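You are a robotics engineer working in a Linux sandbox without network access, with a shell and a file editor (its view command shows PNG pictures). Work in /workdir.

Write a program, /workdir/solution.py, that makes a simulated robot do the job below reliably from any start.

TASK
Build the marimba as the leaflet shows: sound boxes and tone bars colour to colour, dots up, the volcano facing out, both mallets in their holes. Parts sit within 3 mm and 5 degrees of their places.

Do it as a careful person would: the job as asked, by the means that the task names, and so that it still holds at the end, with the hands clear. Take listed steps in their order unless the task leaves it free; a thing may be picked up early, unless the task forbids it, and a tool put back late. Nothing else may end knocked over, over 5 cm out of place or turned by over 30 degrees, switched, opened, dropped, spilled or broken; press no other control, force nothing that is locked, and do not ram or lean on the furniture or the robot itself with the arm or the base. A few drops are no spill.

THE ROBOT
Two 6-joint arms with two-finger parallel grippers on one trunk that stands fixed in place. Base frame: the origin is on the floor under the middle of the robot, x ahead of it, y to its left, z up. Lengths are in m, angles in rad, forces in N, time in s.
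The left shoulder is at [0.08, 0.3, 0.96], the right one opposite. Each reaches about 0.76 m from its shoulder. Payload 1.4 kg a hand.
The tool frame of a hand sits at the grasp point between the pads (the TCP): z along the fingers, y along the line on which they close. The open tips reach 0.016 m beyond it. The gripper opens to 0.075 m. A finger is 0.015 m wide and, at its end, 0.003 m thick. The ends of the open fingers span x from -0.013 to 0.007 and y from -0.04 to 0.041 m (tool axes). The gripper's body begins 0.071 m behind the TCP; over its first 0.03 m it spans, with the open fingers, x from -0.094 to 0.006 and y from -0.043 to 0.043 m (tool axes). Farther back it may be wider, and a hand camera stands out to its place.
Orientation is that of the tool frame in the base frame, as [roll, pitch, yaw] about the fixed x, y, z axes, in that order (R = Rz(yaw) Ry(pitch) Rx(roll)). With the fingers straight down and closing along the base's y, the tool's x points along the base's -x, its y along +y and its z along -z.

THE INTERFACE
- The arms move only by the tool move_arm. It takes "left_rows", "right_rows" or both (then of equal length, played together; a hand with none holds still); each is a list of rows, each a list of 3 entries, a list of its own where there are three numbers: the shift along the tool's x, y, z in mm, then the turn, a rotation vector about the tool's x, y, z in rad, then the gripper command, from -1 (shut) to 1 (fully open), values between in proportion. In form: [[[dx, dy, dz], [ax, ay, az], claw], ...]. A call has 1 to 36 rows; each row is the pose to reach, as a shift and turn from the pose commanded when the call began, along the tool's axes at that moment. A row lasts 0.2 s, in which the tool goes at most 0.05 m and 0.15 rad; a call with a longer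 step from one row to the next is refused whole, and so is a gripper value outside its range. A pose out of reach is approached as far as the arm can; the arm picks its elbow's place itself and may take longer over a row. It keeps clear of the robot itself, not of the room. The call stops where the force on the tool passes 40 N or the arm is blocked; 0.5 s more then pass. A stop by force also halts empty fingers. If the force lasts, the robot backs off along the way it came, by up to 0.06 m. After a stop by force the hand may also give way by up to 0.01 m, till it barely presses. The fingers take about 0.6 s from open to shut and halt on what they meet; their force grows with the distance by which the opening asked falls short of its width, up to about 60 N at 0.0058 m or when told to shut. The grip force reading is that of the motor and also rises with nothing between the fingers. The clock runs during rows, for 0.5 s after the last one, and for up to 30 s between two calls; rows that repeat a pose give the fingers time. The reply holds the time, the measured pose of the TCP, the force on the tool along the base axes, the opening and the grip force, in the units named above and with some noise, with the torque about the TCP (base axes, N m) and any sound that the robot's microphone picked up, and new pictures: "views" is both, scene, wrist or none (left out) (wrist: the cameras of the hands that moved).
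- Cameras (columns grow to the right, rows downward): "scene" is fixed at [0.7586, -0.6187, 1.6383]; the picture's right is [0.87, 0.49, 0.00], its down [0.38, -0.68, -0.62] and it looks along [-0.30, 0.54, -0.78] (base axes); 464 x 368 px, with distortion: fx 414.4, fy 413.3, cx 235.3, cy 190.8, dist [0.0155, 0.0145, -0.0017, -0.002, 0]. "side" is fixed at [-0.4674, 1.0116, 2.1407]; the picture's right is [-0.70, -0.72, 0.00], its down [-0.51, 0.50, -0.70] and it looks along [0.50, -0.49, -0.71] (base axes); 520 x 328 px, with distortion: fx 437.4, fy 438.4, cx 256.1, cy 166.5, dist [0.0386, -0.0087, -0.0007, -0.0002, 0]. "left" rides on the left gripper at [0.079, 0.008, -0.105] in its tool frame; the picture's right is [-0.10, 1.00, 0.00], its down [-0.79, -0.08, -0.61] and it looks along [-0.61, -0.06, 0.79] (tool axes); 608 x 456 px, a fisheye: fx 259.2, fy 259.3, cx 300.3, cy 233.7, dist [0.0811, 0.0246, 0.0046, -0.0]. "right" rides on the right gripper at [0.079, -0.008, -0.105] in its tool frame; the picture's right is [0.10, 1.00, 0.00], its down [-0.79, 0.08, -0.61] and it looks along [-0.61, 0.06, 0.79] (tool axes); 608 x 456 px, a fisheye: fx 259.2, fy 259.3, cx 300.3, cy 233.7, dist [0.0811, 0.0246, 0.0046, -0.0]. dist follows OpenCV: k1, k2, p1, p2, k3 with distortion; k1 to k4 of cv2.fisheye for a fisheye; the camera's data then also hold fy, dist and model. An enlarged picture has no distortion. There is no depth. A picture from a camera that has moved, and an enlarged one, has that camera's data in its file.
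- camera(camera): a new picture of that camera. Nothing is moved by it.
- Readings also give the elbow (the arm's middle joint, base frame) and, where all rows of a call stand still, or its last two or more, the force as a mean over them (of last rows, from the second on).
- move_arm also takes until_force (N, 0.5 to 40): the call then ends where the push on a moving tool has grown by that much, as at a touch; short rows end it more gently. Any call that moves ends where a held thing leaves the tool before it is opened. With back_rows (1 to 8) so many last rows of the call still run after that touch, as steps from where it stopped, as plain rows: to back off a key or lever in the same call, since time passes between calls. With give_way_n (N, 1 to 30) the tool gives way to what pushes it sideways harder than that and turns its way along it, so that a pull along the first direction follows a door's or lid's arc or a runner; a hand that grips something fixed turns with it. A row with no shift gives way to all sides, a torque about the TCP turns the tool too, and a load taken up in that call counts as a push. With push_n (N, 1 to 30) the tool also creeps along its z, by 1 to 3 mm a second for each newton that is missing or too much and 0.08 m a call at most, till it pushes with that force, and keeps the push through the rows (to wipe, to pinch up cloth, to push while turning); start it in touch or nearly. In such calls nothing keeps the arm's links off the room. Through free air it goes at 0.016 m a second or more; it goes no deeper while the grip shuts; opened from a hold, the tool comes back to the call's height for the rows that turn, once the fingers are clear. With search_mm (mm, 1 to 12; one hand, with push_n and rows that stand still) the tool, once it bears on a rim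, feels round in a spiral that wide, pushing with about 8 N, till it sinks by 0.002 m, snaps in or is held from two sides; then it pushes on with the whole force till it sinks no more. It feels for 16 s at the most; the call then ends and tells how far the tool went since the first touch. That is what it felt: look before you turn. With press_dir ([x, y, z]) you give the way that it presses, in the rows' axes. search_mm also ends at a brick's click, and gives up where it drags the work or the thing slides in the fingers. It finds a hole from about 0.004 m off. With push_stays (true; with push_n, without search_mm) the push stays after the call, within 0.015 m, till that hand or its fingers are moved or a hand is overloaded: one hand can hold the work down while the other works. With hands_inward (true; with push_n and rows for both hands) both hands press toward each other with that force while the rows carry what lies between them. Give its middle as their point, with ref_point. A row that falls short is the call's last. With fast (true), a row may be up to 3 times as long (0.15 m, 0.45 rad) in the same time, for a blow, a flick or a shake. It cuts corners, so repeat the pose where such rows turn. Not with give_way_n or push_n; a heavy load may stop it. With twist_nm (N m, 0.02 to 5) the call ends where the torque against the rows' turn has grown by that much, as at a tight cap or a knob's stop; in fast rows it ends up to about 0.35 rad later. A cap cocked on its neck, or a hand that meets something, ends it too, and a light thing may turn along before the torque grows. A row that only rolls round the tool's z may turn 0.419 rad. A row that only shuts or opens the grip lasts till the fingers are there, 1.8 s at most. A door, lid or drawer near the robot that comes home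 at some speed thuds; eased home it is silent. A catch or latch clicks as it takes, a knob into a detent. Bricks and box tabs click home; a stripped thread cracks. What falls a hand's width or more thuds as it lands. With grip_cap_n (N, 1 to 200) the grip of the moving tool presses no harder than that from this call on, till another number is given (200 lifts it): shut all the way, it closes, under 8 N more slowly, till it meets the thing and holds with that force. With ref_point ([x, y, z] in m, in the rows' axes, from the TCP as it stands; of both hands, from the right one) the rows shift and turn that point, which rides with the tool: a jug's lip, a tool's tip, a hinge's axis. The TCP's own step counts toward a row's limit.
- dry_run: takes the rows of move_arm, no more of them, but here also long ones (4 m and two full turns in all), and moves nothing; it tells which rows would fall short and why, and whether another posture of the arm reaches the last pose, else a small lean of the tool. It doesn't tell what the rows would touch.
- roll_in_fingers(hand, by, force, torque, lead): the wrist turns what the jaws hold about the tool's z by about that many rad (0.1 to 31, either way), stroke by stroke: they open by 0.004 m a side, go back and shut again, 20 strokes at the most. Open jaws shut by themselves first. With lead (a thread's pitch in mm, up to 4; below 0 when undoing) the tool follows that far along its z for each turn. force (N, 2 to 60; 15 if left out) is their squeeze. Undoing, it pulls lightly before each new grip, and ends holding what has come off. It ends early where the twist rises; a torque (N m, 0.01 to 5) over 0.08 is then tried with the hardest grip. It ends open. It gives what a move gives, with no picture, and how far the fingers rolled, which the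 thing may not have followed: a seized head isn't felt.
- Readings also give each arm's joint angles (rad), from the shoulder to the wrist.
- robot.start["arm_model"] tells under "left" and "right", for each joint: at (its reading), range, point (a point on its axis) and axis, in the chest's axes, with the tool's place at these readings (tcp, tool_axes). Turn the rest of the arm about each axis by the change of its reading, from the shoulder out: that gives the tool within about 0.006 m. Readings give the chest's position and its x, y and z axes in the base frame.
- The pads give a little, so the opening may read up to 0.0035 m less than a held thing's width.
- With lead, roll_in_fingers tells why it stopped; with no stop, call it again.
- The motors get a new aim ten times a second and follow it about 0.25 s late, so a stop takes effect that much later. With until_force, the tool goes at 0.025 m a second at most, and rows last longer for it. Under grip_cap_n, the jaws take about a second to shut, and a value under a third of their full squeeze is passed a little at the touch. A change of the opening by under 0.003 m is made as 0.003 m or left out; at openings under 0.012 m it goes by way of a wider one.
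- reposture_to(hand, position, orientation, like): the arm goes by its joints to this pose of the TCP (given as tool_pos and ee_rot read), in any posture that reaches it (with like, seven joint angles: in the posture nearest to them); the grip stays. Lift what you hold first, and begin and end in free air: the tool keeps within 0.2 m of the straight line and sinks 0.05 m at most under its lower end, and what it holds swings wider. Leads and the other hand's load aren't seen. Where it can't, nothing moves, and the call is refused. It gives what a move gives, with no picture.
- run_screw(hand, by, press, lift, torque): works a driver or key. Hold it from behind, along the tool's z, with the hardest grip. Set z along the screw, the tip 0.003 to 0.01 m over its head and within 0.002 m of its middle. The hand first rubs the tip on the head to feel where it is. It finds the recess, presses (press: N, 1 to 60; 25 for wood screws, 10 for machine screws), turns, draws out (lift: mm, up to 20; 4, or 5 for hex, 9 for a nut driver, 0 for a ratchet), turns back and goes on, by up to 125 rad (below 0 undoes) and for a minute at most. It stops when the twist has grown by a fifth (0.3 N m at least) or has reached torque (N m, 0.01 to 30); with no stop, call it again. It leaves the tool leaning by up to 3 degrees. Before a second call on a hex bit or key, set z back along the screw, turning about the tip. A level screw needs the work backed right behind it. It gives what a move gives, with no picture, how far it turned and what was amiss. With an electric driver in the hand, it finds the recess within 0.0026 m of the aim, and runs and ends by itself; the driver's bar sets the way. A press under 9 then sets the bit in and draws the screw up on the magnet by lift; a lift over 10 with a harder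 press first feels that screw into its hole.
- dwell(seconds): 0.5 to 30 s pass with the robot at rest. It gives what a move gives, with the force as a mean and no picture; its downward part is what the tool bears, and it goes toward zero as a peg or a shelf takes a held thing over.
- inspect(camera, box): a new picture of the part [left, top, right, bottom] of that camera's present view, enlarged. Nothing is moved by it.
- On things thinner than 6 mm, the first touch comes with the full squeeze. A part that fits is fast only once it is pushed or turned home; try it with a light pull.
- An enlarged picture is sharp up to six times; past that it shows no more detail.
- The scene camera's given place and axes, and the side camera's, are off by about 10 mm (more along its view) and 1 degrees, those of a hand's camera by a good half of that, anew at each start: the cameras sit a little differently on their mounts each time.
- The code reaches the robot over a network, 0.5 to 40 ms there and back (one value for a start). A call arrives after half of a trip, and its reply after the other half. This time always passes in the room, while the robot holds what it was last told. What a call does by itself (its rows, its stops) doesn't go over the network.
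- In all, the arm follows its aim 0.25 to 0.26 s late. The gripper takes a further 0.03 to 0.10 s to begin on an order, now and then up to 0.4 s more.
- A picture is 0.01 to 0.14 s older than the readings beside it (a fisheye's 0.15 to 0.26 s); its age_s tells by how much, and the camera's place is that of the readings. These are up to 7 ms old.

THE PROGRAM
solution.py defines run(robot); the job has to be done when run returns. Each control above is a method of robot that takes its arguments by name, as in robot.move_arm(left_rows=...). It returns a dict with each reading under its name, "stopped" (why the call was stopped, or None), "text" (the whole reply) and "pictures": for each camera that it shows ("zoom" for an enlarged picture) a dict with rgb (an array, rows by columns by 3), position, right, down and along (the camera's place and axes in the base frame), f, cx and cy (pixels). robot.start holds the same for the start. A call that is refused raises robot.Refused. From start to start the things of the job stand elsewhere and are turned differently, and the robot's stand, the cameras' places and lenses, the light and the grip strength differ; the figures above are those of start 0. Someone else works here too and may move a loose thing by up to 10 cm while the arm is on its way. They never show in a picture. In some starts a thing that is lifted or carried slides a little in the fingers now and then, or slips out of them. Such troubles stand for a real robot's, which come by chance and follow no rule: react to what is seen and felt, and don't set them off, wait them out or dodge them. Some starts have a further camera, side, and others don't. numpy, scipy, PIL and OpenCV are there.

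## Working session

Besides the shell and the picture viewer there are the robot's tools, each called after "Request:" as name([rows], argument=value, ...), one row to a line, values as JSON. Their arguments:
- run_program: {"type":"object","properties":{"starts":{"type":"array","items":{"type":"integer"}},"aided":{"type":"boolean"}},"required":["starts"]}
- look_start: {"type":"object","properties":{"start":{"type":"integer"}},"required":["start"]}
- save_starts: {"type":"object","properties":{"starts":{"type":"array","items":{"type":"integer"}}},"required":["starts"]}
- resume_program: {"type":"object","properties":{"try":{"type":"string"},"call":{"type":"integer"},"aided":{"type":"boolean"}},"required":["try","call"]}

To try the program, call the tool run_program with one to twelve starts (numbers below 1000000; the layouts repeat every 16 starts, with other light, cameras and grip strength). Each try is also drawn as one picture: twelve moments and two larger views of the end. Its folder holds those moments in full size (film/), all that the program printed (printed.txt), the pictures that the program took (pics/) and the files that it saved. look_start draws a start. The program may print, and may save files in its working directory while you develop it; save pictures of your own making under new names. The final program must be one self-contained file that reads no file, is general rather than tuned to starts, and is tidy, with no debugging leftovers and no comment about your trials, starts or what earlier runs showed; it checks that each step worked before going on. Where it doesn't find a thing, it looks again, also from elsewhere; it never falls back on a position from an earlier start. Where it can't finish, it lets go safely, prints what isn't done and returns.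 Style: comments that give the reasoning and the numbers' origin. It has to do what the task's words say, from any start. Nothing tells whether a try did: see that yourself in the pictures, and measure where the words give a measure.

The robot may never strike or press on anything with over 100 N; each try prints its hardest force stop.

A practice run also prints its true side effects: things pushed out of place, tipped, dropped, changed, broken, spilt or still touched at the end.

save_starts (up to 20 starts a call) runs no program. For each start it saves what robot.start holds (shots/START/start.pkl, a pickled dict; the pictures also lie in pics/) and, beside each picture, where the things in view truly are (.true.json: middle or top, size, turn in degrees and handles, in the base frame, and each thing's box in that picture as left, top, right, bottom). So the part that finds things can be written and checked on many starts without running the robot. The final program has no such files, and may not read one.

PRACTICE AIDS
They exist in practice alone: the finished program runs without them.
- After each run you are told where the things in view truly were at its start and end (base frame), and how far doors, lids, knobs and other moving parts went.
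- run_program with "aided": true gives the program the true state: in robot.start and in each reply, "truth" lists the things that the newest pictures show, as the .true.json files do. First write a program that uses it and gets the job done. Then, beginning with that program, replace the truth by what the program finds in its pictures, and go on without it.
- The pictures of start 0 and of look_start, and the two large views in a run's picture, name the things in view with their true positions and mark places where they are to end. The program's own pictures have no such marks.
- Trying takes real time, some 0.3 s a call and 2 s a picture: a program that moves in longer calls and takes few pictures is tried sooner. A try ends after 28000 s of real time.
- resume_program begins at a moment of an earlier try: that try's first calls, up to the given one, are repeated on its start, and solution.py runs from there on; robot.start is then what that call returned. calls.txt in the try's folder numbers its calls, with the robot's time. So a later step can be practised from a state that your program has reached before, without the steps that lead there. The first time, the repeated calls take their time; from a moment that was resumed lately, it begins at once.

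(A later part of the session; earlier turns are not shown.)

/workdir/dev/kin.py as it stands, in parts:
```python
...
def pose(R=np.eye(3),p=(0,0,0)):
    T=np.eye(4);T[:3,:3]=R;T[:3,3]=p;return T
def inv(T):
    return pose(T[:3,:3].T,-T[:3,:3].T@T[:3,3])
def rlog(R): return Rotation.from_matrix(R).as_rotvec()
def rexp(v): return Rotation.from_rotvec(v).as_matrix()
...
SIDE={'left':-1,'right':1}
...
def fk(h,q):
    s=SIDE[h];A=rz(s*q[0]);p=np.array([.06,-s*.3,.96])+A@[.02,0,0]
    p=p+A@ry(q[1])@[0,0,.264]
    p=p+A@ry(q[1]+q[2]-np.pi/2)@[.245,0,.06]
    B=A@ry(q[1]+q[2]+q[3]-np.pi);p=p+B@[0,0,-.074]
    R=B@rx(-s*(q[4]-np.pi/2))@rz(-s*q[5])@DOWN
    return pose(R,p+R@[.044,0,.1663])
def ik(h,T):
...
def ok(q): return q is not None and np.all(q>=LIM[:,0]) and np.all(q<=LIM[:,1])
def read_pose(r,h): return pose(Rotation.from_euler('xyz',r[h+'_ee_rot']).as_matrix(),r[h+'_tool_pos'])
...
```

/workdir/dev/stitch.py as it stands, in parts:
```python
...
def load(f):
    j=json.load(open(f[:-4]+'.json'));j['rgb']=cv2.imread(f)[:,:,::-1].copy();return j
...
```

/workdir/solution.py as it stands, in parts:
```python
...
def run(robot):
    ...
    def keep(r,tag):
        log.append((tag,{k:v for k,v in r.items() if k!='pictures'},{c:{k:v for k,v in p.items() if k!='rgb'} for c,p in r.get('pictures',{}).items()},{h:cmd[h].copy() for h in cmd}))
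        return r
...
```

View /workdir/v/m5_0.png

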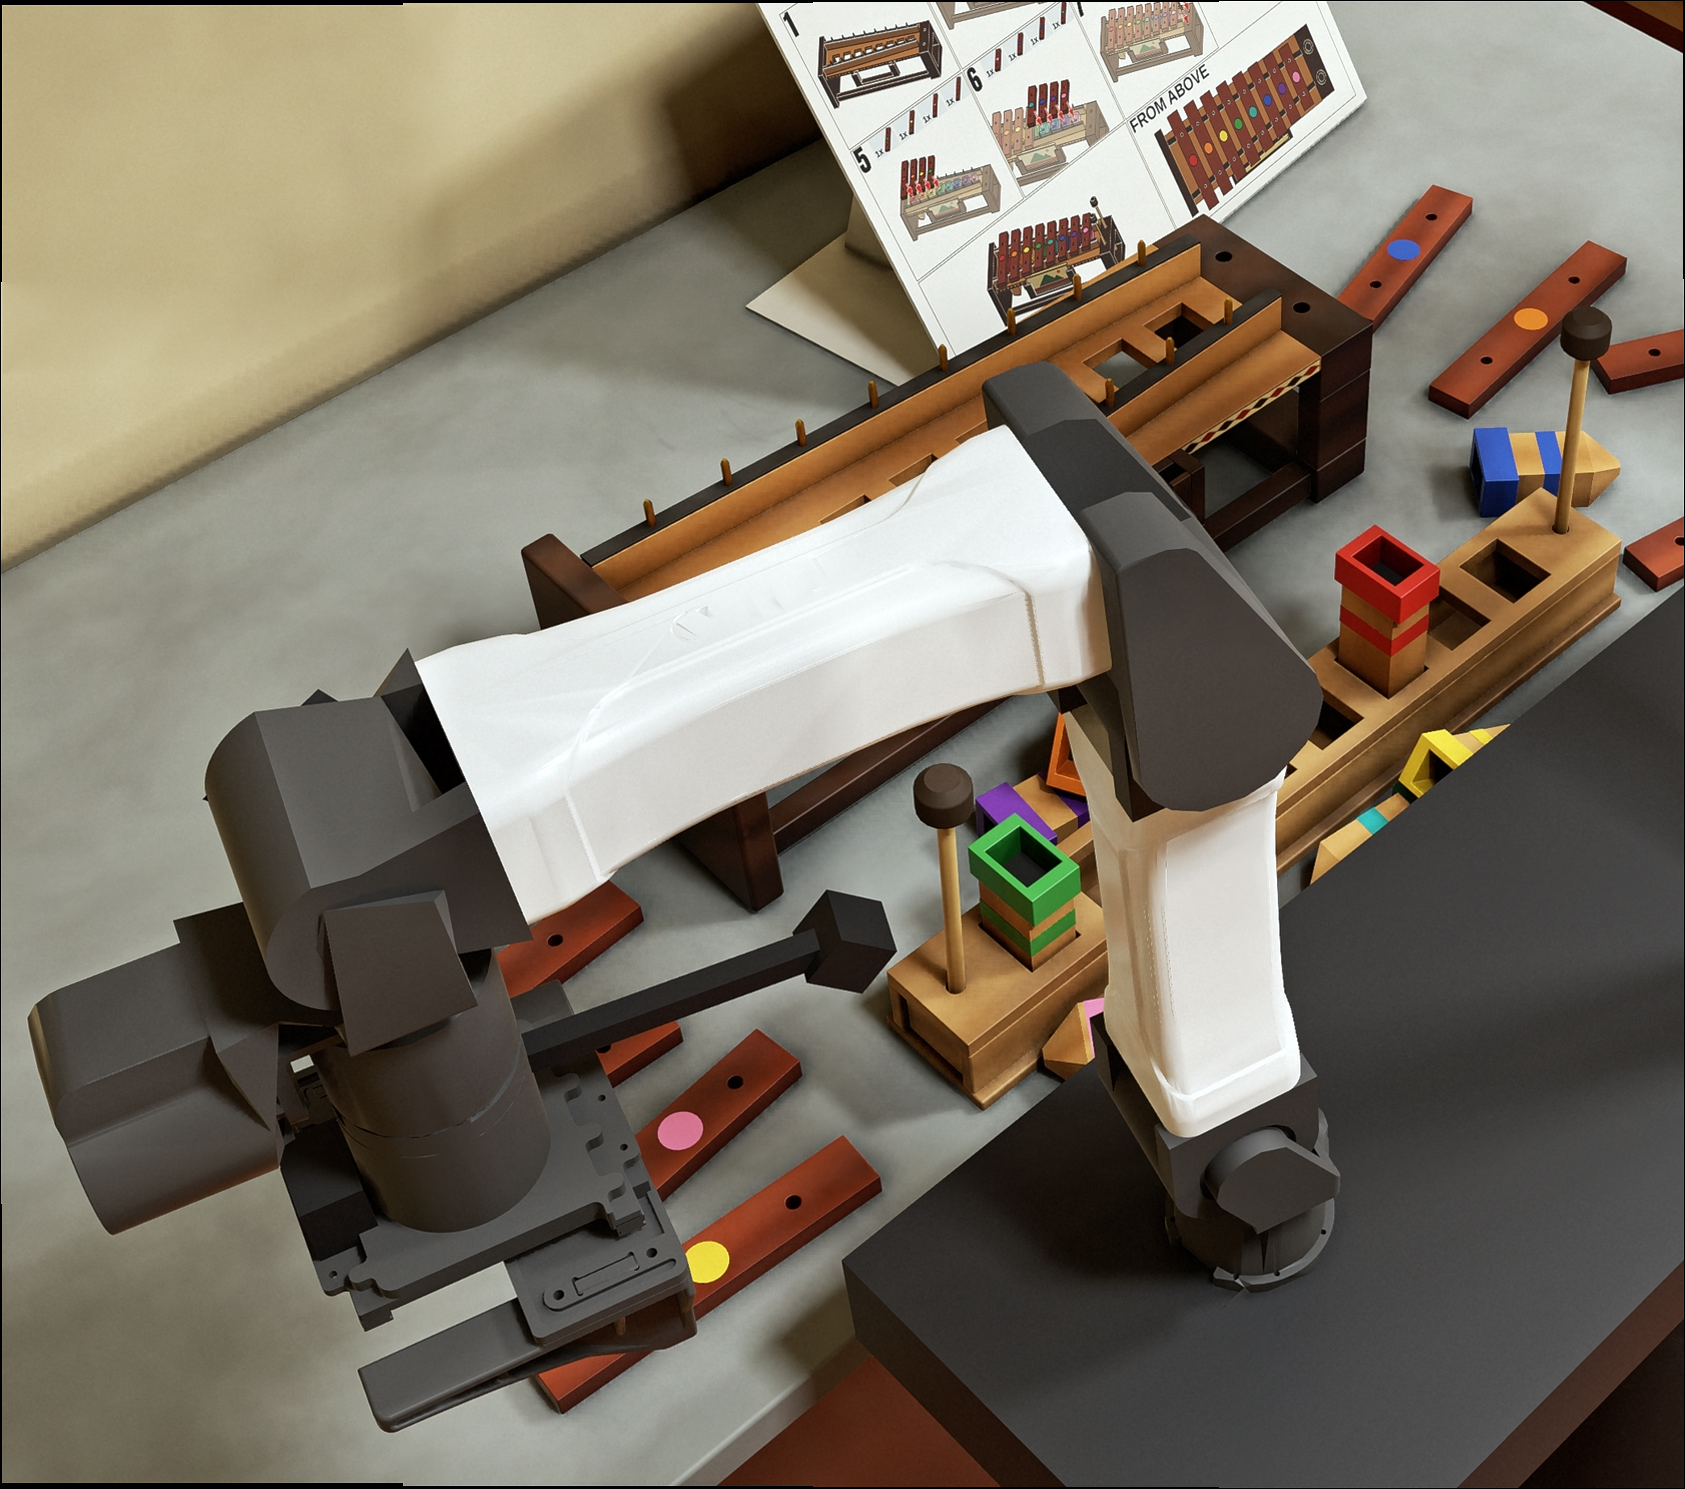

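View /workdir/v/m8_0.png

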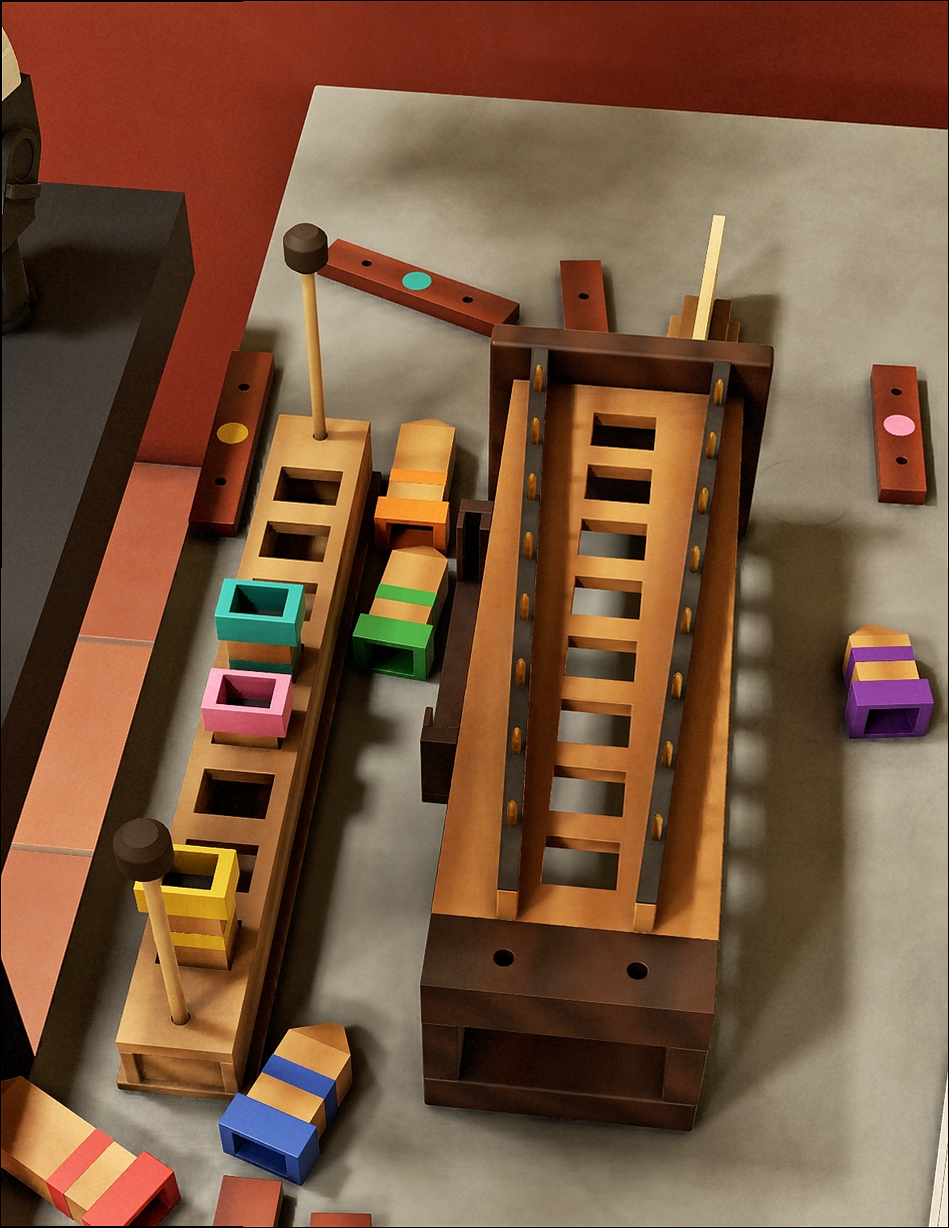

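View /workdir/v/m9_0.png

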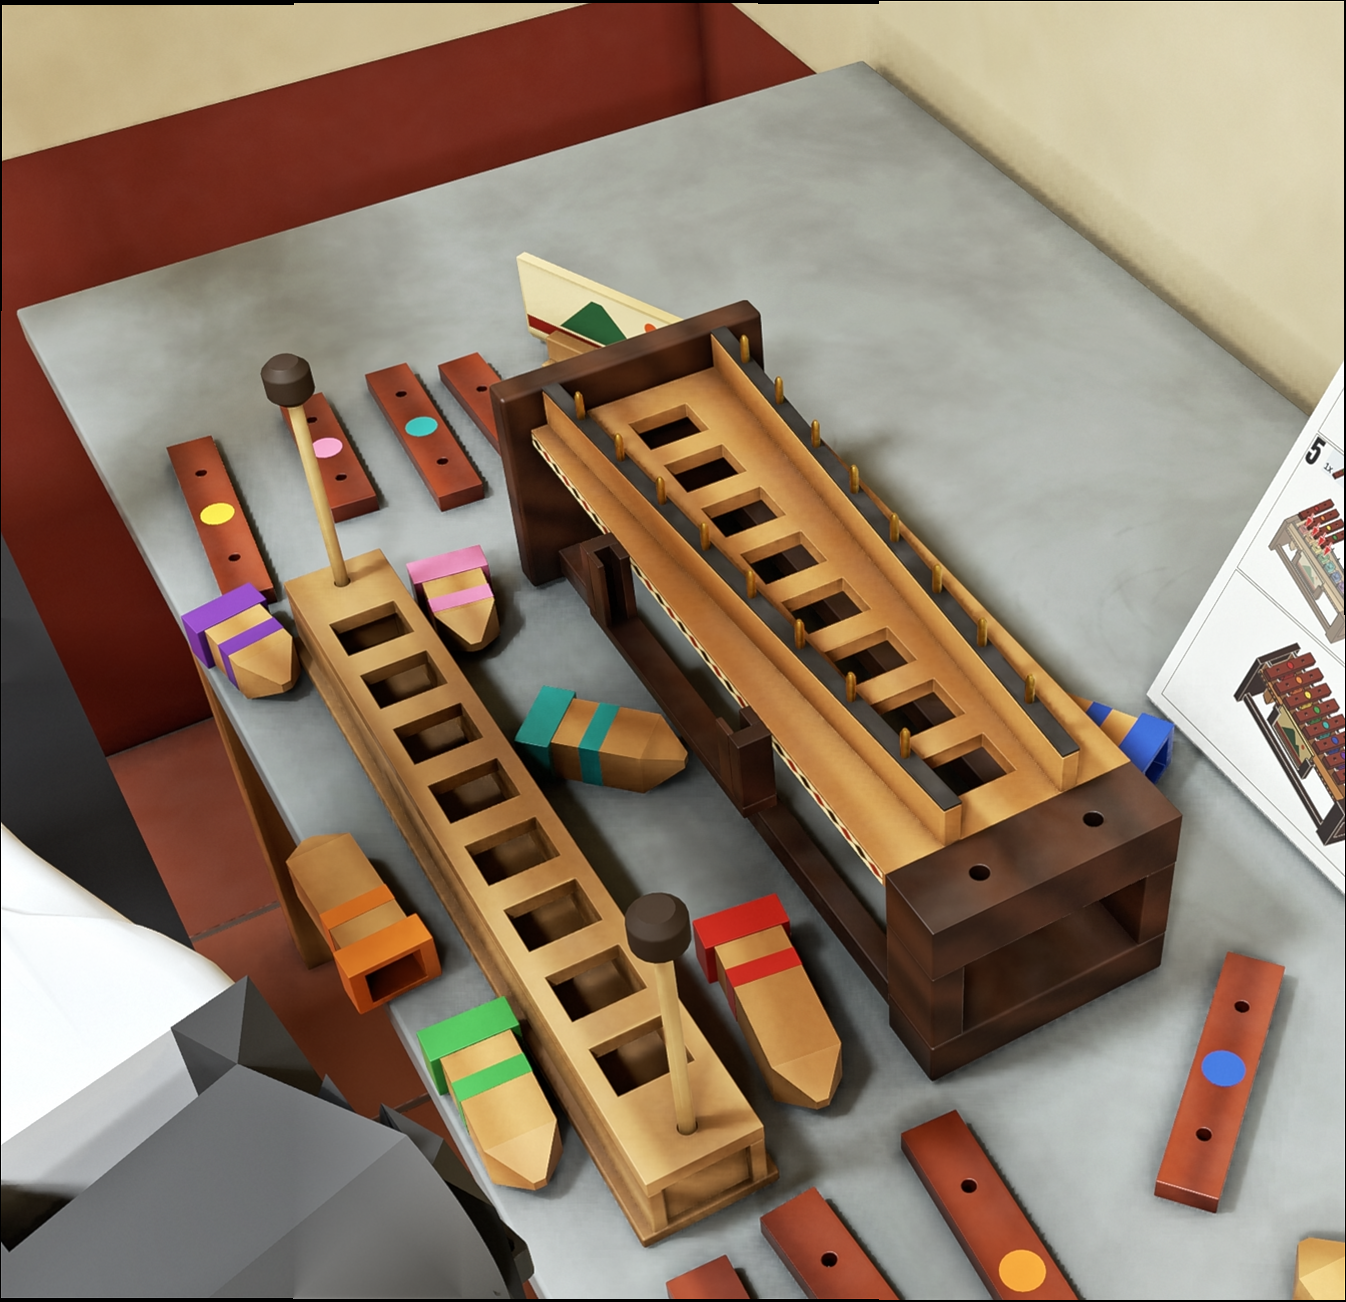

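View /workdir/v/m9_1.png

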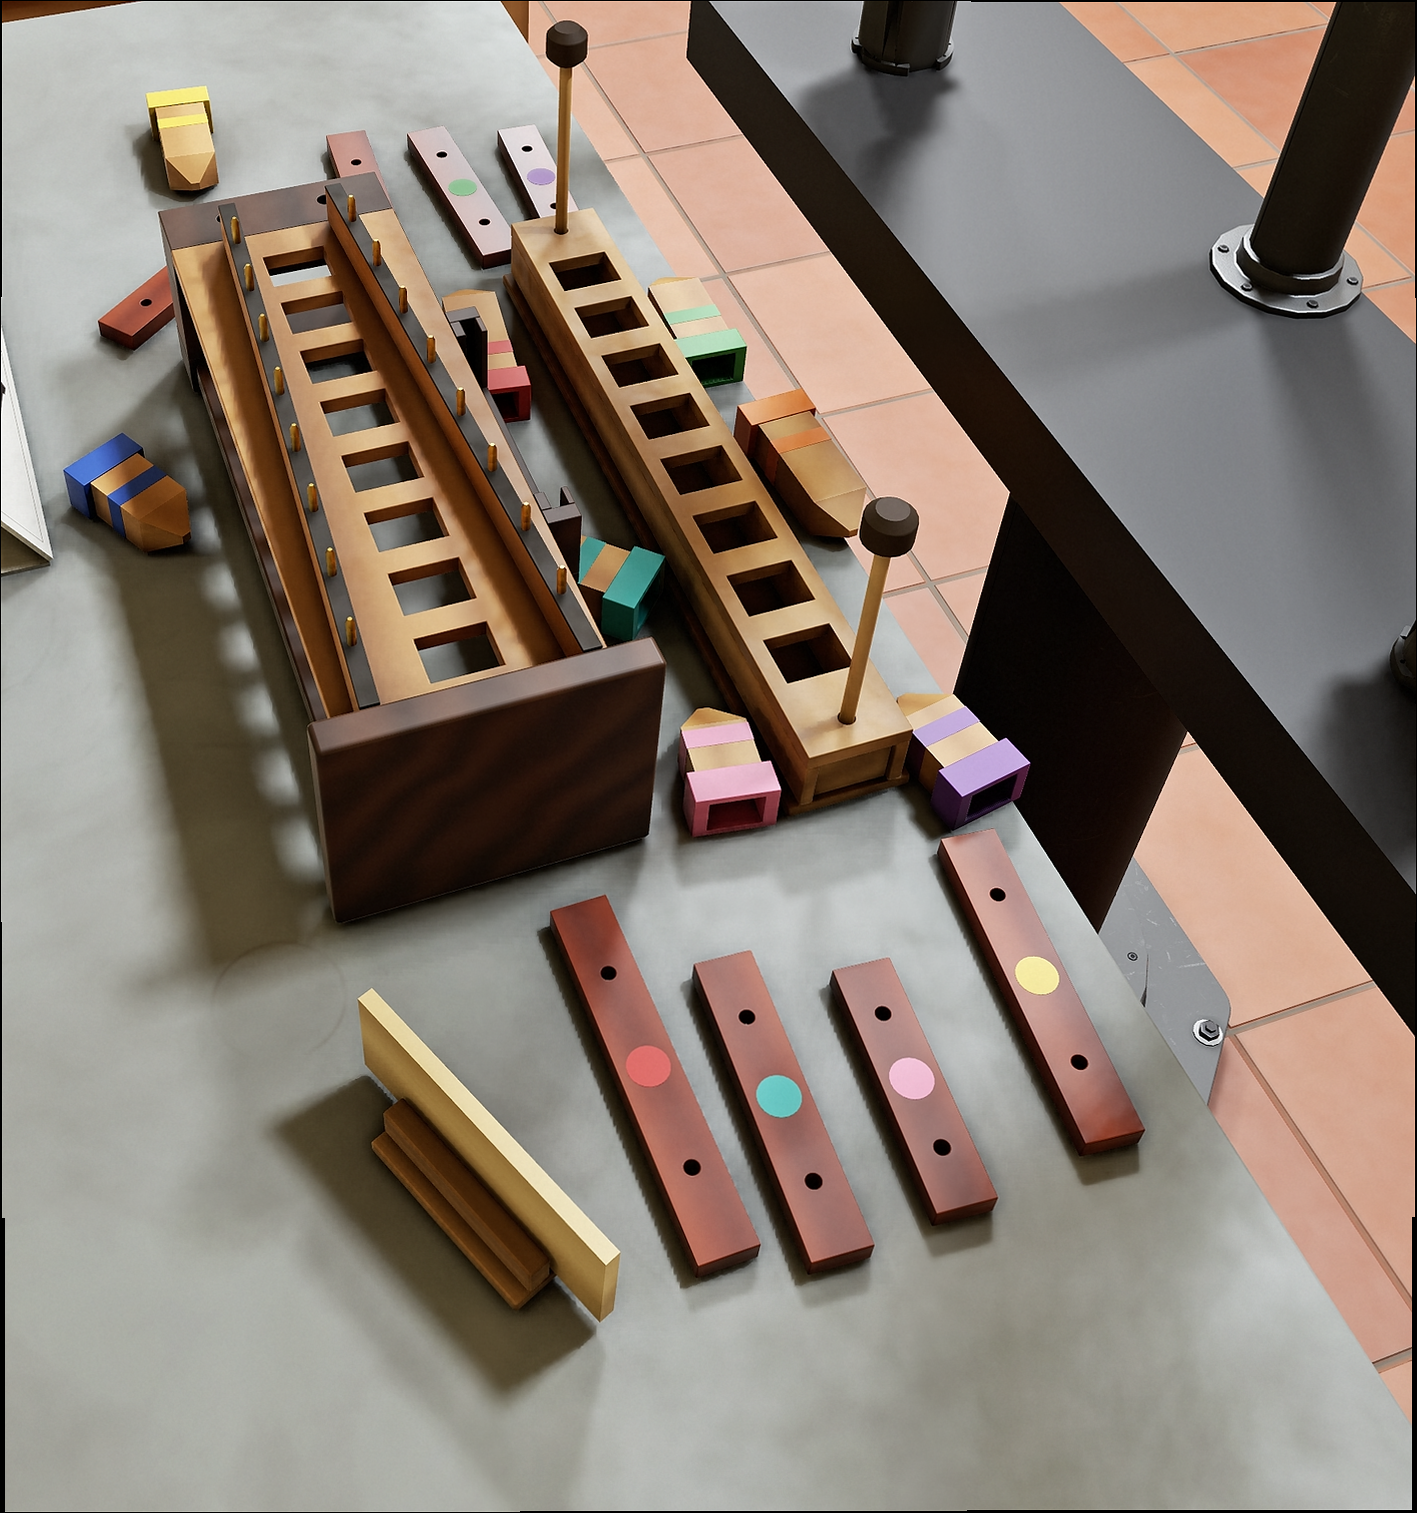

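View /workdir/v/m13_1.png

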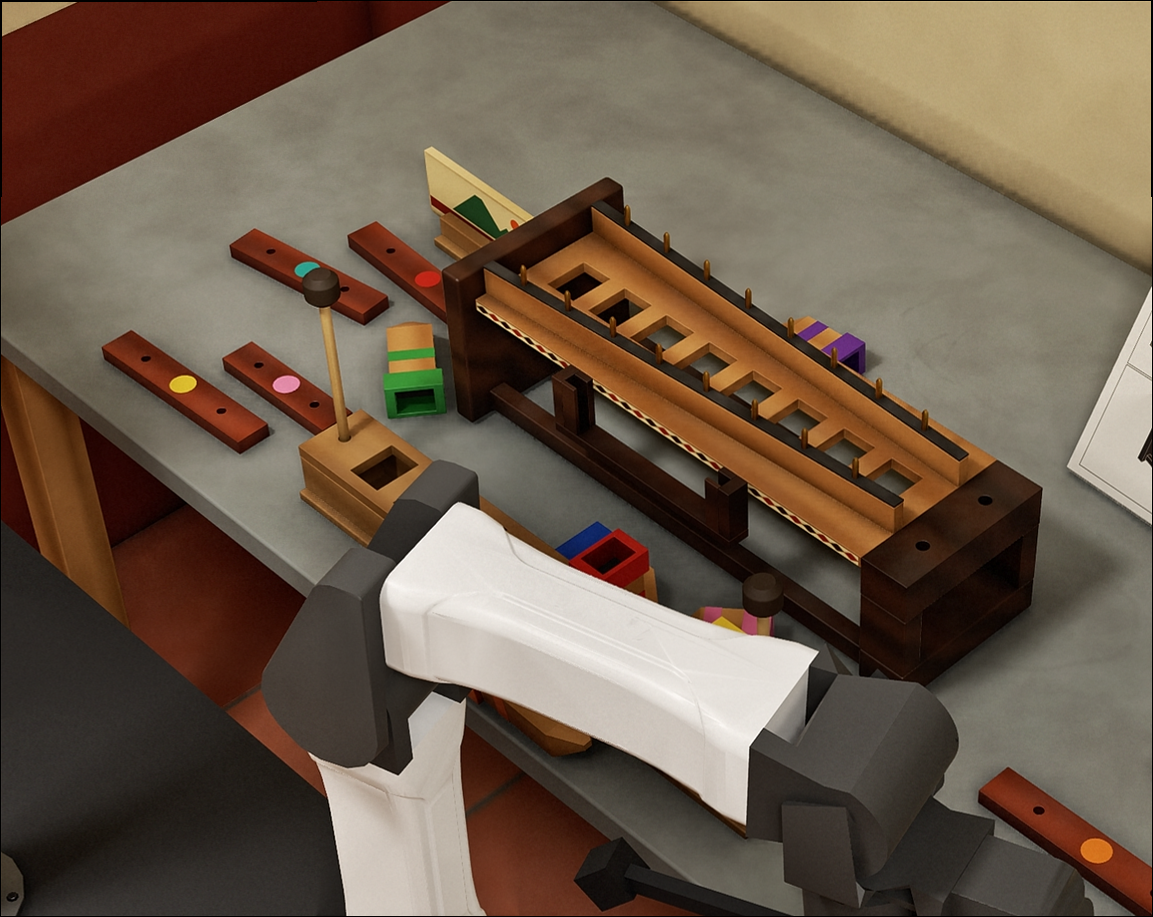

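```bash
cd /workdir; cat > dev/tri.py <<'E'
import json,numpy as np,sys
from scipy.optimize import least_squares
sys.path.insert(0,'/workdir/dev')
from kin import *
np.set_printoptions(precision=1,suppress=True,linewidth=150)
def cam(n):
    j=json.load(open(f'/workdir/v/{n}.json'));R=np.array([j['right'],j['down'],j['along']]).T
    u,_,v=np.linalg.svd(R);j['T']=pose(u@v,j['position']);return j
def proj(c,P,T=None):
    T=c['T'] if T is None else T
    x=(np.asarray(P)-T[:3,3])@T[:3,:3];return x[...,:2]/x[...,2:]*c['f']+[c['cx'],c['cy']]
def ray(c,uv): return c['T'][:3,3],c['T'][:3,:3]@[(uv[0]-c['cx'])/c['f'],(uv[1]-c['cy'])/c['f'],1]
def tri(*obs):
    A=np.zeros((3,3));b=np.zeros(3)
    for c,uv in obs:
        o,d=ray(c,uv);d=d/np.linalg.norm(d);M=np.eye(3)-np.outer(d,d);A+=M;b+=M@o
    return np.linalg.solve(A,b)
def plane(c,uv,ax,val):
    o,d=ray(c,uv);return o+d*(val-o[ax])/d[ax]
A,B=cam('m9_0'),cam('m9_1')
kn=[(0,(217,513),(.289,.332,.7528)),(0,(421,426),(.435,.35,.7528)),(0,(1222,1068),(.572,-.345,.7528)),(0,(1022,1270),(.427,-.386,.7528)),
(1,(648,1066),(.487,.316,.7528)),(1,(779,1096),(.435,.35,.7528)),(1,(1037,974),(.289,.332,.7528)),(1,(462,187),(.358,-.381,.7528)),(1,(540,176),(.299,-.376,.7528))]
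pa=[(579,393),(618,434),(659,478),(705,523),(752,571),(799,620),(851,673),(905,728),(744,336),(779,376),(815,420),(854,465),(895,513),(938,564),(983,617),(1031,674)]
pb=[(561,567),(526,502),(492,443),(460,388),(431,335),(402,287),(376,240),(351,195),(350,617),(330,548),(311,484),(294,424),(279,367),(263,314),(248,264),(235,217)]
T0=[A['T'].copy(),B['T'].copy()]
def res(x):
    for k,c in enumerate((A,B)): c['T']=T0[k]@pose(rexp(x[6*k:6*k+3]),x[6*k+3:6*k+6])
    r=[proj((A,B)[k],P)-uv for k,uv,P in kn]
    for a,b in zip(pa,pb):
        P=tri((A,a),(B,b));r+=[proj(A,P)-a,proj(B,P)-b]
    return np.r_[np.ravel(r),x/np.tile([.017]*3+[.01]*3,2)]
s=least_squares(res,np.zeros(12));res(s.x)
F=np.array([.518,-.041,.74])
def L(P): d=(P-F)*1000;return np.array([-d[1],d[0],d[2]])   # frame coords: x to the pink end, y away from robot
def t(n,a,b):
    P=tri((A,a),(B,b));print(n,L(P),'err',np.linalg.norm(proj(A,P)-a).round(1))
def z(n,c,uvs,h): print(n,*[L(plane(c,uv,2,.74+h/1000)) for uv in uvs])
if __name__=='__main__':
    print(s.x*1000,np.abs(s.fun).max())
    for a,b in zip(pa,pb): t('pin',a,b)
    t('wall top near outer',(492,381),(666,663));t('wall top far outer',(747,300),(322,753));t('wall top near inner',(503,398),(651,637));t('wall far inner',(760,315),(309,724))
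    t('block top near out',(933,935),(378,172));t('block far out',(1182,818),(159,211));t('block far in',(1131,762),(168,250));t('block near in',(886,874),(392,208))
    t('hole near',(980,872),(323,199))
    t('rail near end top',(941,811),(347,183));t('rail near end top2',(961,802),(326,187));t('rail far end',(1080,749),(218,206));t('rail far end',(1061,757),(234,204))
    t('slot red near out',(628,424),(506,665));t('slot red',(686,404),(425,683));t('slot red',(706,430),(413,638));t('slot red',(648,451),(487,622))
    t('slot pink',(976,734),(268,277));t('slot pink',(1014,773),(263,257));
    t('rack',(286,580),(911,731));t('rack',(380,548),(804,757));t('rack',(764,1128),(511,225));t('rack',(648,1185),(594,209))
    t('rack hole',(341,582),(847,719));t('rack hole',(686,1130),(561,231))
    t('rack slot',(329,625),(849,665));t('rack slot',(390,602),(779,681));t('rack slot',(411,630),(762,639));t('rack slot',(349,654),(827,624))
    t('rack slot last',(622,1095),(606,252));t('rack slot last',(588,1050),(621,279))
    t('mallet head',(287,379),(889,526));t('mallet head',(657,926),(566,44))
    t('panel',(517,258),(621,1252));t('panel',(524,253),(604,1265))
    z('wall foot',B,[(337,922),(648,836)],0);z('wall foot',A,[(533,587)],0);z('block foot',A,[(932,1080),(1161,965),(890,1026)],0)
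    z('rack foot',A,[(645,1247),(778,1176)],0)
    z('table',A,[(18,313),(863,62),(1310,415),(540,1295)],0)
    z('leaflet',A,[(1146,696),(1345,892)],0)
    z('red bar',B,[(550,911),(605,895),(760,1246),(698,1264),(608,972),(692,1167)],13)
    z('pink bar',B,[(832,971),(890,958),(997,1199),(935,1213),(882,1013),(942,1147),(874,1013),(891,1013),(889,1078),(935,1078)],13)
    z('stand',B,[(372,1150),(515,1311)],4)
E
python3 dev/tri.py
```

```text
[ 12.9 -14.5  -7.8  -7.5   4.1  13.4  -2.4  10.5   2.2   2.1  -3.6 -12.7] 1.3413422250970097
pin [-171.2  -50.6  161.7] err 0.1
pin [-124.8  -48.9  162.4] err 0.0
pin [-78.7 -46.7 162.1] err 0.7
pin [-32.8 -43.5 162. ] err 0.1
pin [ 13.5 -41.3 162.2] err 0.7
pin [ 58.3 -38.6 162.2] err 0.5
pin [104.4 -36.3 162.3] err 0.0
pin [150.2 -34.  163. ] err 0.1
pin [-170.6   53.7  162.6] err 0.1
pin [-125.    51.4  163.2] err 0.1
pin [-79.   48.8 162.9] err 0.5
pin [-33.3  46.4 163. ] err 0.0
pin [ 12.9  43.5 163.2] err 0.8
pin [ 59.   41.1 163.1] err 0.5
pin [104.7  38.8 163.3] err 0.1
pin [150.7  36.  163.2] err 0.5
wall top near outer [-230.4  -81.1  145.3] err 1.8
wall top far outer [-228.4   84.7  143.8] err 1.5
wall top near inner [-212.7  -81.4  144.4] err 0.6
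wall far inner [-210.7   85.1  143.3] err 0.3
block top near out [231.1 -69.8 118.1] err 2.2
block far out [232.7  70.3 118.6] err 0.7
block far in [190.4  72.2 119. ] err 2.5
block near in [189.6 -68.3 118.7] err 0.2
hole near [211.6 -30.1 119.1] err 1.3
rail near end top [189.  -39.6 144.6] err 2.4
rail near end top2 [188.9 -27.4 144.2] err 0.0
rail far end [189.9  39.2 144.7] err 0.6
rail far end [189.2  29.2 144.2] err 1.4
slot red near out [-186.3  -17.6  118.2] err 0.1
slot red [-185.3   21.6  118.4] err 2.7
slot red [-156.2   19.4  118.9] err 2.1
slot red [-157.   -18.3  118. ] err 1.4
slot pink [138.5  18.9 123. ] err 8.4
slot pink [166.4  19.1 118.4] err 1.6
rack [-241.8 -221.3   49.5] err 0.2
rack [-239.6 -162.4   49.6] err 1.8
rack [ 239.5 -164.    48.3] err 0.4
rack [ 238.8 -223.5   48.4] err 1.3
rack hole [-223.6 -193.8   48.9] err 0.5
rack hole [ 222.  -194.6   48.4] err 1.4
rack slot [-190.7 -212.2   48.8] err 2.5
rack slot [-189.6 -173.4   49.4] err 5.6
rack slot [-160.1 -174.2   50.7] err 2.0
rack slot [-160.8 -212.2   49.8] err 0.8
rack slot last [ 189.6 -213.1   49.6] err 2.7
rack slot last [ 158.8 -214.    49.4] err 1.1
mallet head [-222.9 -194.3  193.1] err 0.2
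mallet head [ 220.3 -194.3  192.8] err 1.6
panel [-457.3   24.5   71. ] err 0.6
panel [-460.3   32.1   71. ] err 0.7
wall foot [-226.1   86.5    0. ] [-228.   -82.5    0. ]
wall foot [-215.6  -81.8    0. ]
block foot [228.4 -66.1   0. ] [229.2  73.7   0. ] [189.3 -66.8   0. ]
rack foot [ 238.4 -229.2   -0. ] [ 237. -158.    0.]
table [-690.5 -277.1    0. ] [-695.1  441.2    0. ] [-101.9  444.3    0. ] [ 235.7 -281.     0. ]
leaflet [ 62.6 185.9  -0. ] [240.5 187.4   0. ]
red bar [-262.4  -15.2   13. ] [-262.5  -44.7   13. ] [-453.1  -45.6   13. ] [-451.6  -16.7   13. ] [-304.3  -30.5   13. ] [-409.9  -31.2   13. ]
pink bar [-339.1 -134.8   13. ] [-341.7 -165.    13. ] [-467.8 -154.7   13. ] [-464.6 -125.4   13. ] [-367.7 -147.7   13. ] [-437.9 -142.9   13. ] [-366.5 -144.    13. ] [-369.1 -151.8   13. ] [-399.4 -135.5   13. ] [-406.3 -155.9   13. ]
stand [-351.2  102.9    4. ] [-441.8   64.1    4. ]
```

```bash
cd /workdir; cat > dev/survey_base.py <<'E'
import pickle,time
class Sv:
    def __init__(s,robot):
        s.robot=robot;s.log=[];s.cmd={h:read_pose(robot.start,h) for h in SIDE};s.keep(robot.start,'start');s.g={h:1 for h in SIDE}
    def keep(s,r,tag):
        s.log.append(dict(tag=tag,r={k:v for k,v in r.items() if k!='pictures'},pics={c:dict(p) for c,p in r.get('pictures',{}).items()},cmd={h:s.cmd[h].copy() for h in s.cmd}));return r
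    def path(s,h,Ts,g=None,**kw):
        if g is not None: s.g[h]=g
        for i in range(0,len(Ts),36):
            C=s.cmd[h];rows=[]
            for T in Ts[i:i+36]:
                D=inv(C)@T;rows.append([(D[:3,3]*1000).tolist(),rlog(D[:3,:3]).tolist(),s.g[h]])
            s.cmd[h]=T;r=s.keep(s.robot.move_arm(**{h+'_rows':rows},**kw),'move_'+h)
            if r['stopped'] or 'reach' in r['text']: print('!!',r['stopped'],r['text'][-200:])
        return r
    def goto(s,h,T,g=None,hold=0,**kw):
        C=s.cmd[h];v=rlog(C[:3,:3].T@T[:3,:3]);d=T[:3,3]-C[:3,3];n=int(max(1,np.ceil(np.linalg.norm(d)/.04),np.ceil(np.linalg.norm(v)/.12)))
        return s.path(h,[pose(C[:3,:3]@rexp(v*k/n),C[:3,3]+d*k/n) for k in range(1,n+1)]+[T]*hold,g,**kw)
    def joints(s,h,q,hold=0):
        q0=ik(h,s.cmd[h]);n=int(np.ceil(np.abs(np.array(q)-q0).sum()/.1+.01));
        return s.path(h,[fk(h,q0+(np.array(q)-q0)*k/n) for k in range(1,n+1)]+[fk(h,q)]*hold)
    def repos(s,h,T):
        r=s.robot.reposture_to(hand=h,position=T[:3,3].tolist(),orientation=Rotation.from_matrix(T[:3,:3]).as_euler('xyz').tolist());s.cmd[h]=T;return s.keep(r,'repos_'+h)
    def park(s,h):
        T=s.cmd[h].copy();T[2,3]=1.02;s.goto(h,T);s.repos(h,fk(h,[-1.3,0.0,1.6,1.45,np.pi/2,0]))
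    def save(s): pickle.dump(s.log,open('log.pkl','wb'))
    def zoom_at(s,cam,P,z):
        p=s.robot.start['pictures'][cam];R=np.array([p['right'],p['down'],p['along']]);c=R@(P-p['position']);u=c[:2]/c[2]*p['f']+[p['cx'],p['cy']]
        H,W=p['rgb'].shape[:2];w,h=W/z/2,H/z/2;u=np.clip(u,[w,h],[W-w,H-h])
        return s.keep(s.robot.inspect(camera=cam,box=[int(u[0]-w),int(u[1]-h),int(u[0]+w),int(u[1]+h)]),'zoom_'+cam)
E
cat dev/kin.py dev/survey_base.py > solution.py; cat >> solution.py <<'E'
def run(robot):
    s=Sv(robot);rng=np.random.default_rng(1)
    for h in SIDE: s.park(h)
    F=np.array(robot.start['truth'][0]['centre'])
    def safe(h,q):
        T=fk(h,q);P=T@np.array([[0,0,.02,1],[.09,0,-.105,1],[-.1,.06,-.07,1],[-.1,-.06,-.07,1],[0,.06,-.07,1],[0,-.06,-.07,1],[-.12,0,-.17,1]]).T
        return P[2].min()>.975
    def way(h,q):
        q0=ik(h,s.cmd[h]);return all(safe(h,q0+(q-q0)*t) for t in np.linspace(0,1,15))
    for h in SIDE:
        n=0
        while n<22:
            q=rng.uniform([-.2,-.5,.6,-.2,.9,-1.8],[1.1,1.1,2.2,1.5,2.25,1.8]);T=fk(h,q)
            if not way(h,q) or T[2,3]>1.07: continue
            c=T@[.079,0,-.105,1];a=T[:3,:3]@[-.45,0,.89];d=F-c[:3];d/=np.linalg.norm(d)
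            if a@d<.8: continue
            s.joints(h,q,hold=2);n+=1
            s.keep(robot.camera(camera=h),'cam_'+h)
            if n<5:
                r=s.keep(robot.inspect(camera=h,box=[[150,80,450,305],[0,0,608,456],[400,100,560,220],[250,150,350,225]][n-1]),'zoom_'+h)
                print(r['text'],{k:(v if k!='rgb' else v.shape) for k,v in r['pictures']['zoom'].items()},{k:v for k,v in s.log[-2]['pics'][h].items() if k in('along','right')})
        if h=='right':
            cam=robot.start['pictures']['scene']['position']
            for ax in ([0,1,0],[0,-1,0],[1,0,0],[-1,0,0],[0,0,1]):
                for it in range(60000):
                    q=rng.uniform([-.6,-.5,.3,-1.5,.3,-2],[1.1,1.1,2.2,1.5,2.8,2]);T=fk(h,q);m=(T@[-.03,0,-.07,1])[:3];d=cam-m;d/=np.linalg.norm(d)
                    if T[:3,:3]@ax@d<.9 or T[2,3]>1.15 or T[0,3]<.3: continue
                    v=np.cross(T[:3,:3]@ax,d);R=rexp(v/np.linalg.norm(v)*np.arcsin(np.linalg.norm(v)))@T[:3,:3];T=pose(R,m-R@[-.03,0,-.07]);q=ik(h,T)
                    if ok(q) and way(h,q): break
                else: print('none',ax);continue
                s.joints(h,q,hold=2);s.zoom_at('scene',m,2.6);s.zoom_at('scene',(T@[-.02,0,-.035,1])[:3],5.5)
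                if ax[0]==1:
                    s.goto(h,T,-1,hold=4);s.zoom_at('scene',(T@[-.02,0,-.035,1])[:3],5.5);s.goto(h,T,1,hold=4)
        s.joints(h,[-1.3,0.0,1.3,1.45,np.pi/2,0])
        for g in (1,.5,0,-.5,-1,1):
            s.goto(h,s.cmd[h],g,hold=4);s.keep(robot.camera(camera=h),'fing_'+h);s.keep(robot.inspect(camera=h,box=[180,150,420,330]),'fingzoom_'+h)
    s.save();print('\n'*5+'.'*10)
E
```

```text
(no output)
```

Request:
run_program(starts=[9,13], aided=true)

```text
start 9: the program ran to its end; ended at 467 s after 177 calls; force stops 0; side effects: none; picture: runs/006_start9/film.png
truly, at the start (base frame, m): marimba frame middle [0.518, -0.041, 0.82], turned -90.0 degrees; red sound box middle [0.403, -0.202, 0.754], turned 82.0 degrees; red dotted tone bar middle [0.487, 0.316, 0.746], turned 0.0 degrees; orange sound box middle [0.245, -0.026, 0.754], turned -86.0 degrees; orange dotted tone bar middle [0.427, -0.386, 0.746], turned -4.0 degrees; yellow sound box middle [0.539, -0.494, 0.754], turned -95.0 degrees; yellow dotted tone bar middle [0.289, 0.332, 0.746], turned -5.0 degrees; green sound box middle [0.263, -0.182, 0.754], turned 88.0 degrees; green dotted tone bar middle [0.358, -0.381, 0.746], turned 3.0 degrees; teal sound box middle [0.412, 0.011, 0.754], turned 135.0 degrees; teal dotted tone bar middle [0.435, 0.35, 0.746], turned -3.0 degrees; blue sound box middle [0.642, -0.128, 0.754], turned -61.0 degrees; blue dotted tone bar middle [0.572, -0.345, 0.746], turned -51.0 degrees; purple sound box middle [0.266, 0.193, 0.754], turned 100.0 degrees; purple dotted tone bar middle [0.299, -0.376, 0.746], turned -3.0 degrees; pink sound box middle [0.386, 0.163, 0.754], turned 82.0 degrees
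truly, at the end (base frame, m): marimba frame middle [0.518, -0.041, 0.82], turned -90.0 degrees; red sound box middle [0.403, -0.202, 0.754], turned 82.0 degrees; red dotted tone bar middle [0.487, 0.316, 0.746], turned 0.0 degrees; orange sound box middle [0.245, -0.026, 0.754], turned -86.0 degrees; orange dotted tone bar middle [0.427, -0.386, 0.746], turned -4.0 degrees; yellow sound box middle [0.539, -0.494, 0.754], turned -95.0 degrees; yellow dotted tone bar middle [0.289, 0.332, 0.746], turned -5.0 degrees; green sound box middle [0.263, -0.182, 0.754], turned 88.0 degrees; green dotted tone bar middle [0.358, -0.381, 0.746], turned 3.0 degrees; teal sound box middle [0.412, 0.011, 0.754], turned 135.0 degrees; teal dotted tone bar middle [0.435, 0.35, 0.746], turned -3.0 degrees; blue sound box middle [0.642, -0.128, 0.754], turned -61.0 degrees; blue dotted tone bar middle [0.572, -0.345, 0.746], turned -51.0 degrees; purple sound box middle [0.266, 0.193, 0.754], turned 100.0 degrees; purple dotted tone bar middle [0.299, -0.376, 0.746], turned -3.0 degrees; pink sound box middle [0.386, 0.163, 0.754], turned 82.0 degrees
2, 'rgb': (608, 608, 3)} {'right': array([ 0.8729, -0.3004,  0.3843]), 'along': array([ 0.0212, -0.7639, -0.6451])}
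2.30 times; it has an f, cx and cy of its own {'position': array([0.1002, 0.1692, 1.126 ]), 'right': array([ 0.4497,  0.7623, -0.4654]), 'down': array([ 0.7521, -0.0422,  0.6577]), 'along': array([ 0.4818, -0.6458, -0.5924]), 'f': 595.3, 'cx': -238.3, 'cy': 537.9, 'age_s': 0.213, 'rgb': (608, 608, 3)} {'right': array([ 0.4497,  0.7623, -0.4653]), 'along': array([ 0.4818, -0.6458, -0.5924])}
5.87 times; it has an f, cx and cy of its own {'position': array([0.126 , 0.1907, 1.0909]), 'right': array([0.1887, 0.9534, 0.2355]), 'down': array([ 0.2034, -0.2725,  0.9404]), 'along': array([ 0.9608, -0.1295, -0.2454]), 'f': 1520.5, 'cx': 305.5, 'cy': 583.7, 'age_s': 0.231, 'rgb': (608, 608, 3)} {'right': array([0.1888, 0.9534, 0.2354]), 'along': array([ 0.9608, -0.1296, -0.2454])}
1.69 times; it has an f, cx and cy of its own {'position': array([ 0.1996, -0.2647,  1.1133]), 'right': array([0.0729, 0.8864, 0.4572]), 'down': array([ 0.3461, -0.4524,  0.822 ]), 'along': array([ 0.9354,  0.0982, -0.3398]), 'f': 438.6, 'cx': 304.5, 'cy': 392.5, 'age_s': 0.229, 'rgb': (608, 608, 3)} {'right': array([0.0729, 0.8864, 0.4571]), 'along': array([ 0.9353,  0.0983, -0.3399])}
0.55 times; it has an f, cx and cy of its own {'position': array([ 0.2566, -0.2119,  1.0942]), 'right': array([-0.036 ,  0.9987, -0.0359]), 'down': array([0.3765, 0.0468, 0.9252]), 'along': array([ 0.9257,  0.0198, -0.3776]), 'f': 141.7, 'cx': 303.8, 'cy': 303.8, 'age_s': 0.233, 'rgb': (608, 608, 3)} {'right': array([-0.0361,  0.9987, -0.0358]), 'along': array([ 0.9257,  0.0198, -0.3776])}
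2.30 times; it has an f, cx and cy of its own {'position': array([ 0.3635, -0.418 ,  1.0605]), 'right': array([-0.7744, -0.1475, -0.6153]), 'down': array([-0.6046,  0.4594,  0.6507]), 'along': array([ 0.1866,  0.8759, -0.4449]), 'f': 595.3, 'cx': -238.3, 'cy': 537.9, 'age_s': 0.227, 'rgb': (608, 608, 3)} {'right': array([-0.7744, -0.1474, -0.6153]), 'along': array([ 0.1867,  0.8759, -0.4449])}
5.87 times; it has an f, cx and cy of its own {'position': array([ 0.3748, -0.0468,  1.1601]), 'right': array([0.3058, 0.731 , 0.6102]), 'down': array([ 0.6656, -0.6224,  0.4121]), 'along': array([ 0.6809,  0.2801, -0.6767]), 'f': 1520.5, 'cx': 305.5, 'cy': 583.7, 'age_s': 0.218, 'rgb': (608, 608, 3)} {'right': array([0.3054, 0.731 , 0.6103]), 'along': array([ 0.6811,  0.2803, -0.6765])}
none [0, 0, 1]





..........

start 13: the program ran to its end; ended at 481 s after 185 calls; force stops 0; side effects: none; picture: runs/006_start13/film.png
truly, at the start (base frame, m): marimba frame middle [0.618, 0.009, 0.82], turned -90.0 degrees; red sound box middle [0.425, -0.065, 0.808], turned -90.0 degrees; red dotted tone bar middle [0.621, 0.376, 0.746], turned -4.0 degrees; orange sound box middle [0.364, -0.047, 0.758], turned 7.0 degrees; orange dotted tone bar middle [0.537, -0.408, 0.746], turned 0.0 degrees; yellow sound box middle [0.425, -0.165, 0.801], turned -90.0 degrees; yellow dotted tone bar middle [0.399, 0.409, 0.746], turned -178.0 degrees; green sound box middle [0.542, 0.3, 0.754], turned -127.0 degrees; green dotted tone bar middle [0.472, -0.392, 0.746], turned 8.0 degrees; teal sound box middle [0.482, -0.235, 0.758], turned 168.0 degrees; teal dotted tone bar middle [0.56, 0.457, 0.746], turned -172.0 degrees; blue sound box middle [0.487, 0.004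, 0.754], turned 90.0 degrees; blue dotted tone bar middle [0.661, -0.456, 0.746], turned -162.0 degrees; purple sound box middle [0.776, 0.086, 0.754], turned -89.0 degrees; purple dotted tone bar middle [0.39, -0.355, 0.746], turned 170.0 degrees; pink sound box middle [0.499, -0.095, 0.754], turned -51.0 degrees
truly, at the end (base frame, m): marimba frame middle [0.618, 0.009, 0.82], turned -90.0 degrees; red sound box middle [0.425, -0.065, 0.808], turned -90.0 degrees; red dotted tone bar middle [0.621, 0.376, 0.746], turned -4.0 degrees; orange sound box middle [0.364, -0.047, 0.758], turned 7.0 degrees; orange dotted tone bar middle [0.537, -0.408, 0.746], turned 0.0 degrees; yellow sound box middle [0.425, -0.165, 0.801], turned -90.0 degrees; yellow dotted tone bar middle [0.399, 0.409, 0.746], turned -178.0 degrees; green sound box middle [0.542, 0.3, 0.754], turned -127.0 degrees; green dotted tone bar middle [0.472, -0.392, 0.746], turned 8.0 degrees; teal sound box middle [0.482, -0.235, 0.758], turned 168.0 degrees; teal dotted tone bar middle [0.56, 0.457, 0.746], turned -172.0 degrees; blue sound box middle [0.487, 0.004, 0.754], turned 90.0 degrees; blue dotted tone bar middle [0.661, -0.456, 0.746], turned -162.0 degrees; purple sound box middle [0.776, 0.086, 0.754], turned -89.0 degrees; purple dotted tone bar middle [0.39, -0.355, 0.746], turned 170.0 degrees; pink sound box middle [0.499, -0.095, 0.754], turned -51.0 degrees
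_s': 0.174, 'rgb': (608, 608, 3)} {'right': array([ 0.8728, -0.3059,  0.3802]), 'along': array([ 0.0174, -0.7591, -0.6507])}
2.30 times; it has an f, cx and cy of its own {'position': array([0.1297, 0.1917, 1.0884]), 'right': array([0.1887, 0.9546, 0.2304]), 'down': array([ 0.2052, -0.2677,  0.9414]), 'along': array([ 0.9603, -0.1303, -0.2465]), 'f': 595.3, 'cx': -238.3, 'cy': 537.9, 'age_s': 0.169, 'rgb': (608, 608, 3)} {'right': array([0.1888, 0.9546, 0.2304]), 'along': array([ 0.9603, -0.1304, -0.2465])}
5.87 times; it has an f, cx and cy of its own {'position': array([0.376 , 0.1792, 1.1534]), 'right': array([ 0.9018, -0.2679,  0.3392]), 'down': array([-0.3597, -0.9004,  0.2451]), 'along': array([ 0.2397, -0.343 , -0.9082]), 'f': 1520.5, 'cx': 305.5, 'cy': 583.7, 'age_s': 0.178, 'rgb': (608, 608, 3)} {'right': array([ 0.9018, -0.2679,  0.3392]), 'along': array([ 0.2397, -0.343 , -0.9083])}
1.69 times; it has an f, cx and cy of its own {'position': array([ 0.2668, -0.2069,  1.0926]), 'right': array([-0.0368,  0.9984, -0.0426]), 'down': array([0.3835, 0.0535, 0.922 ]), 'along': array([ 0.9228,  0.0176, -0.3849]), 'f': 438.6, 'cx': 304.5, 'cy': 392.5, 'age_s': 0.209, 'rgb': (608, 608, 3)} {'right': array([-0.0368,  0.9984, -0.0426]), 'along': array([ 0.9228,  0.0176, -0.3849])}
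0.55 times; it has an f, cx and cy of its own {'position': array([ 0.3648, -0.4188,  1.0599]), 'right': array([-0.7751, -0.1455, -0.615 ]), 'down': array([-0.6042,  0.4558,  0.6536]), 'along': array([ 0.1852,  0.8781, -0.4412]), 'f': 141.7, 'cx': 303.8, 'cy': 303.8, 'age_s': 0.206, 'rgb': (608, 608, 3)} {'right': array([-0.7751, -0.1455, -0.615 ]), 'along': array([ 0.1853,  0.8781, -0.4411])}
2.30 times; it has an f, cx and cy of its own {'position': array([ 0.3756, -0.0465,  1.1603]), 'right': array([0.3099, 0.7303, 0.6087]), 'down': array([ 0.6684, -0.6226,  0.4069]), 'along': array([ 0.6763,  0.2808, -0.6811]), 'f': 595.3, 'cx': -238.3, 'cy': 537.9, 'age_s': 0.197, 'rgb': (608, 608, 3)} {'right': array([0.3099, 0.7304, 0.6087]), 'along': array([ 0.6763,  0.2808, -0.6811])}
5.87 times; it has an f, cx and cy of its own {'position': array([ 0.2047, -0.2187,  1.1184]), 'right': array([-0.6493,  0.5107, -0.5636]), 'down': array([-0.0593,  0.7049,  0.7069]), 'along': array([ 0.7582,  0.4924, -0.4274]), 'f': 1520.5, 'cx': 305.5, 'cy': 583.7, 'age_s': 0.212, 'rgb': (608, 608, 3)} {'right': array([-0.6493,  0.5108, -0.5634]), 'along': array([ 0.7582,  0.4924, -0.4274])}





..........
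```

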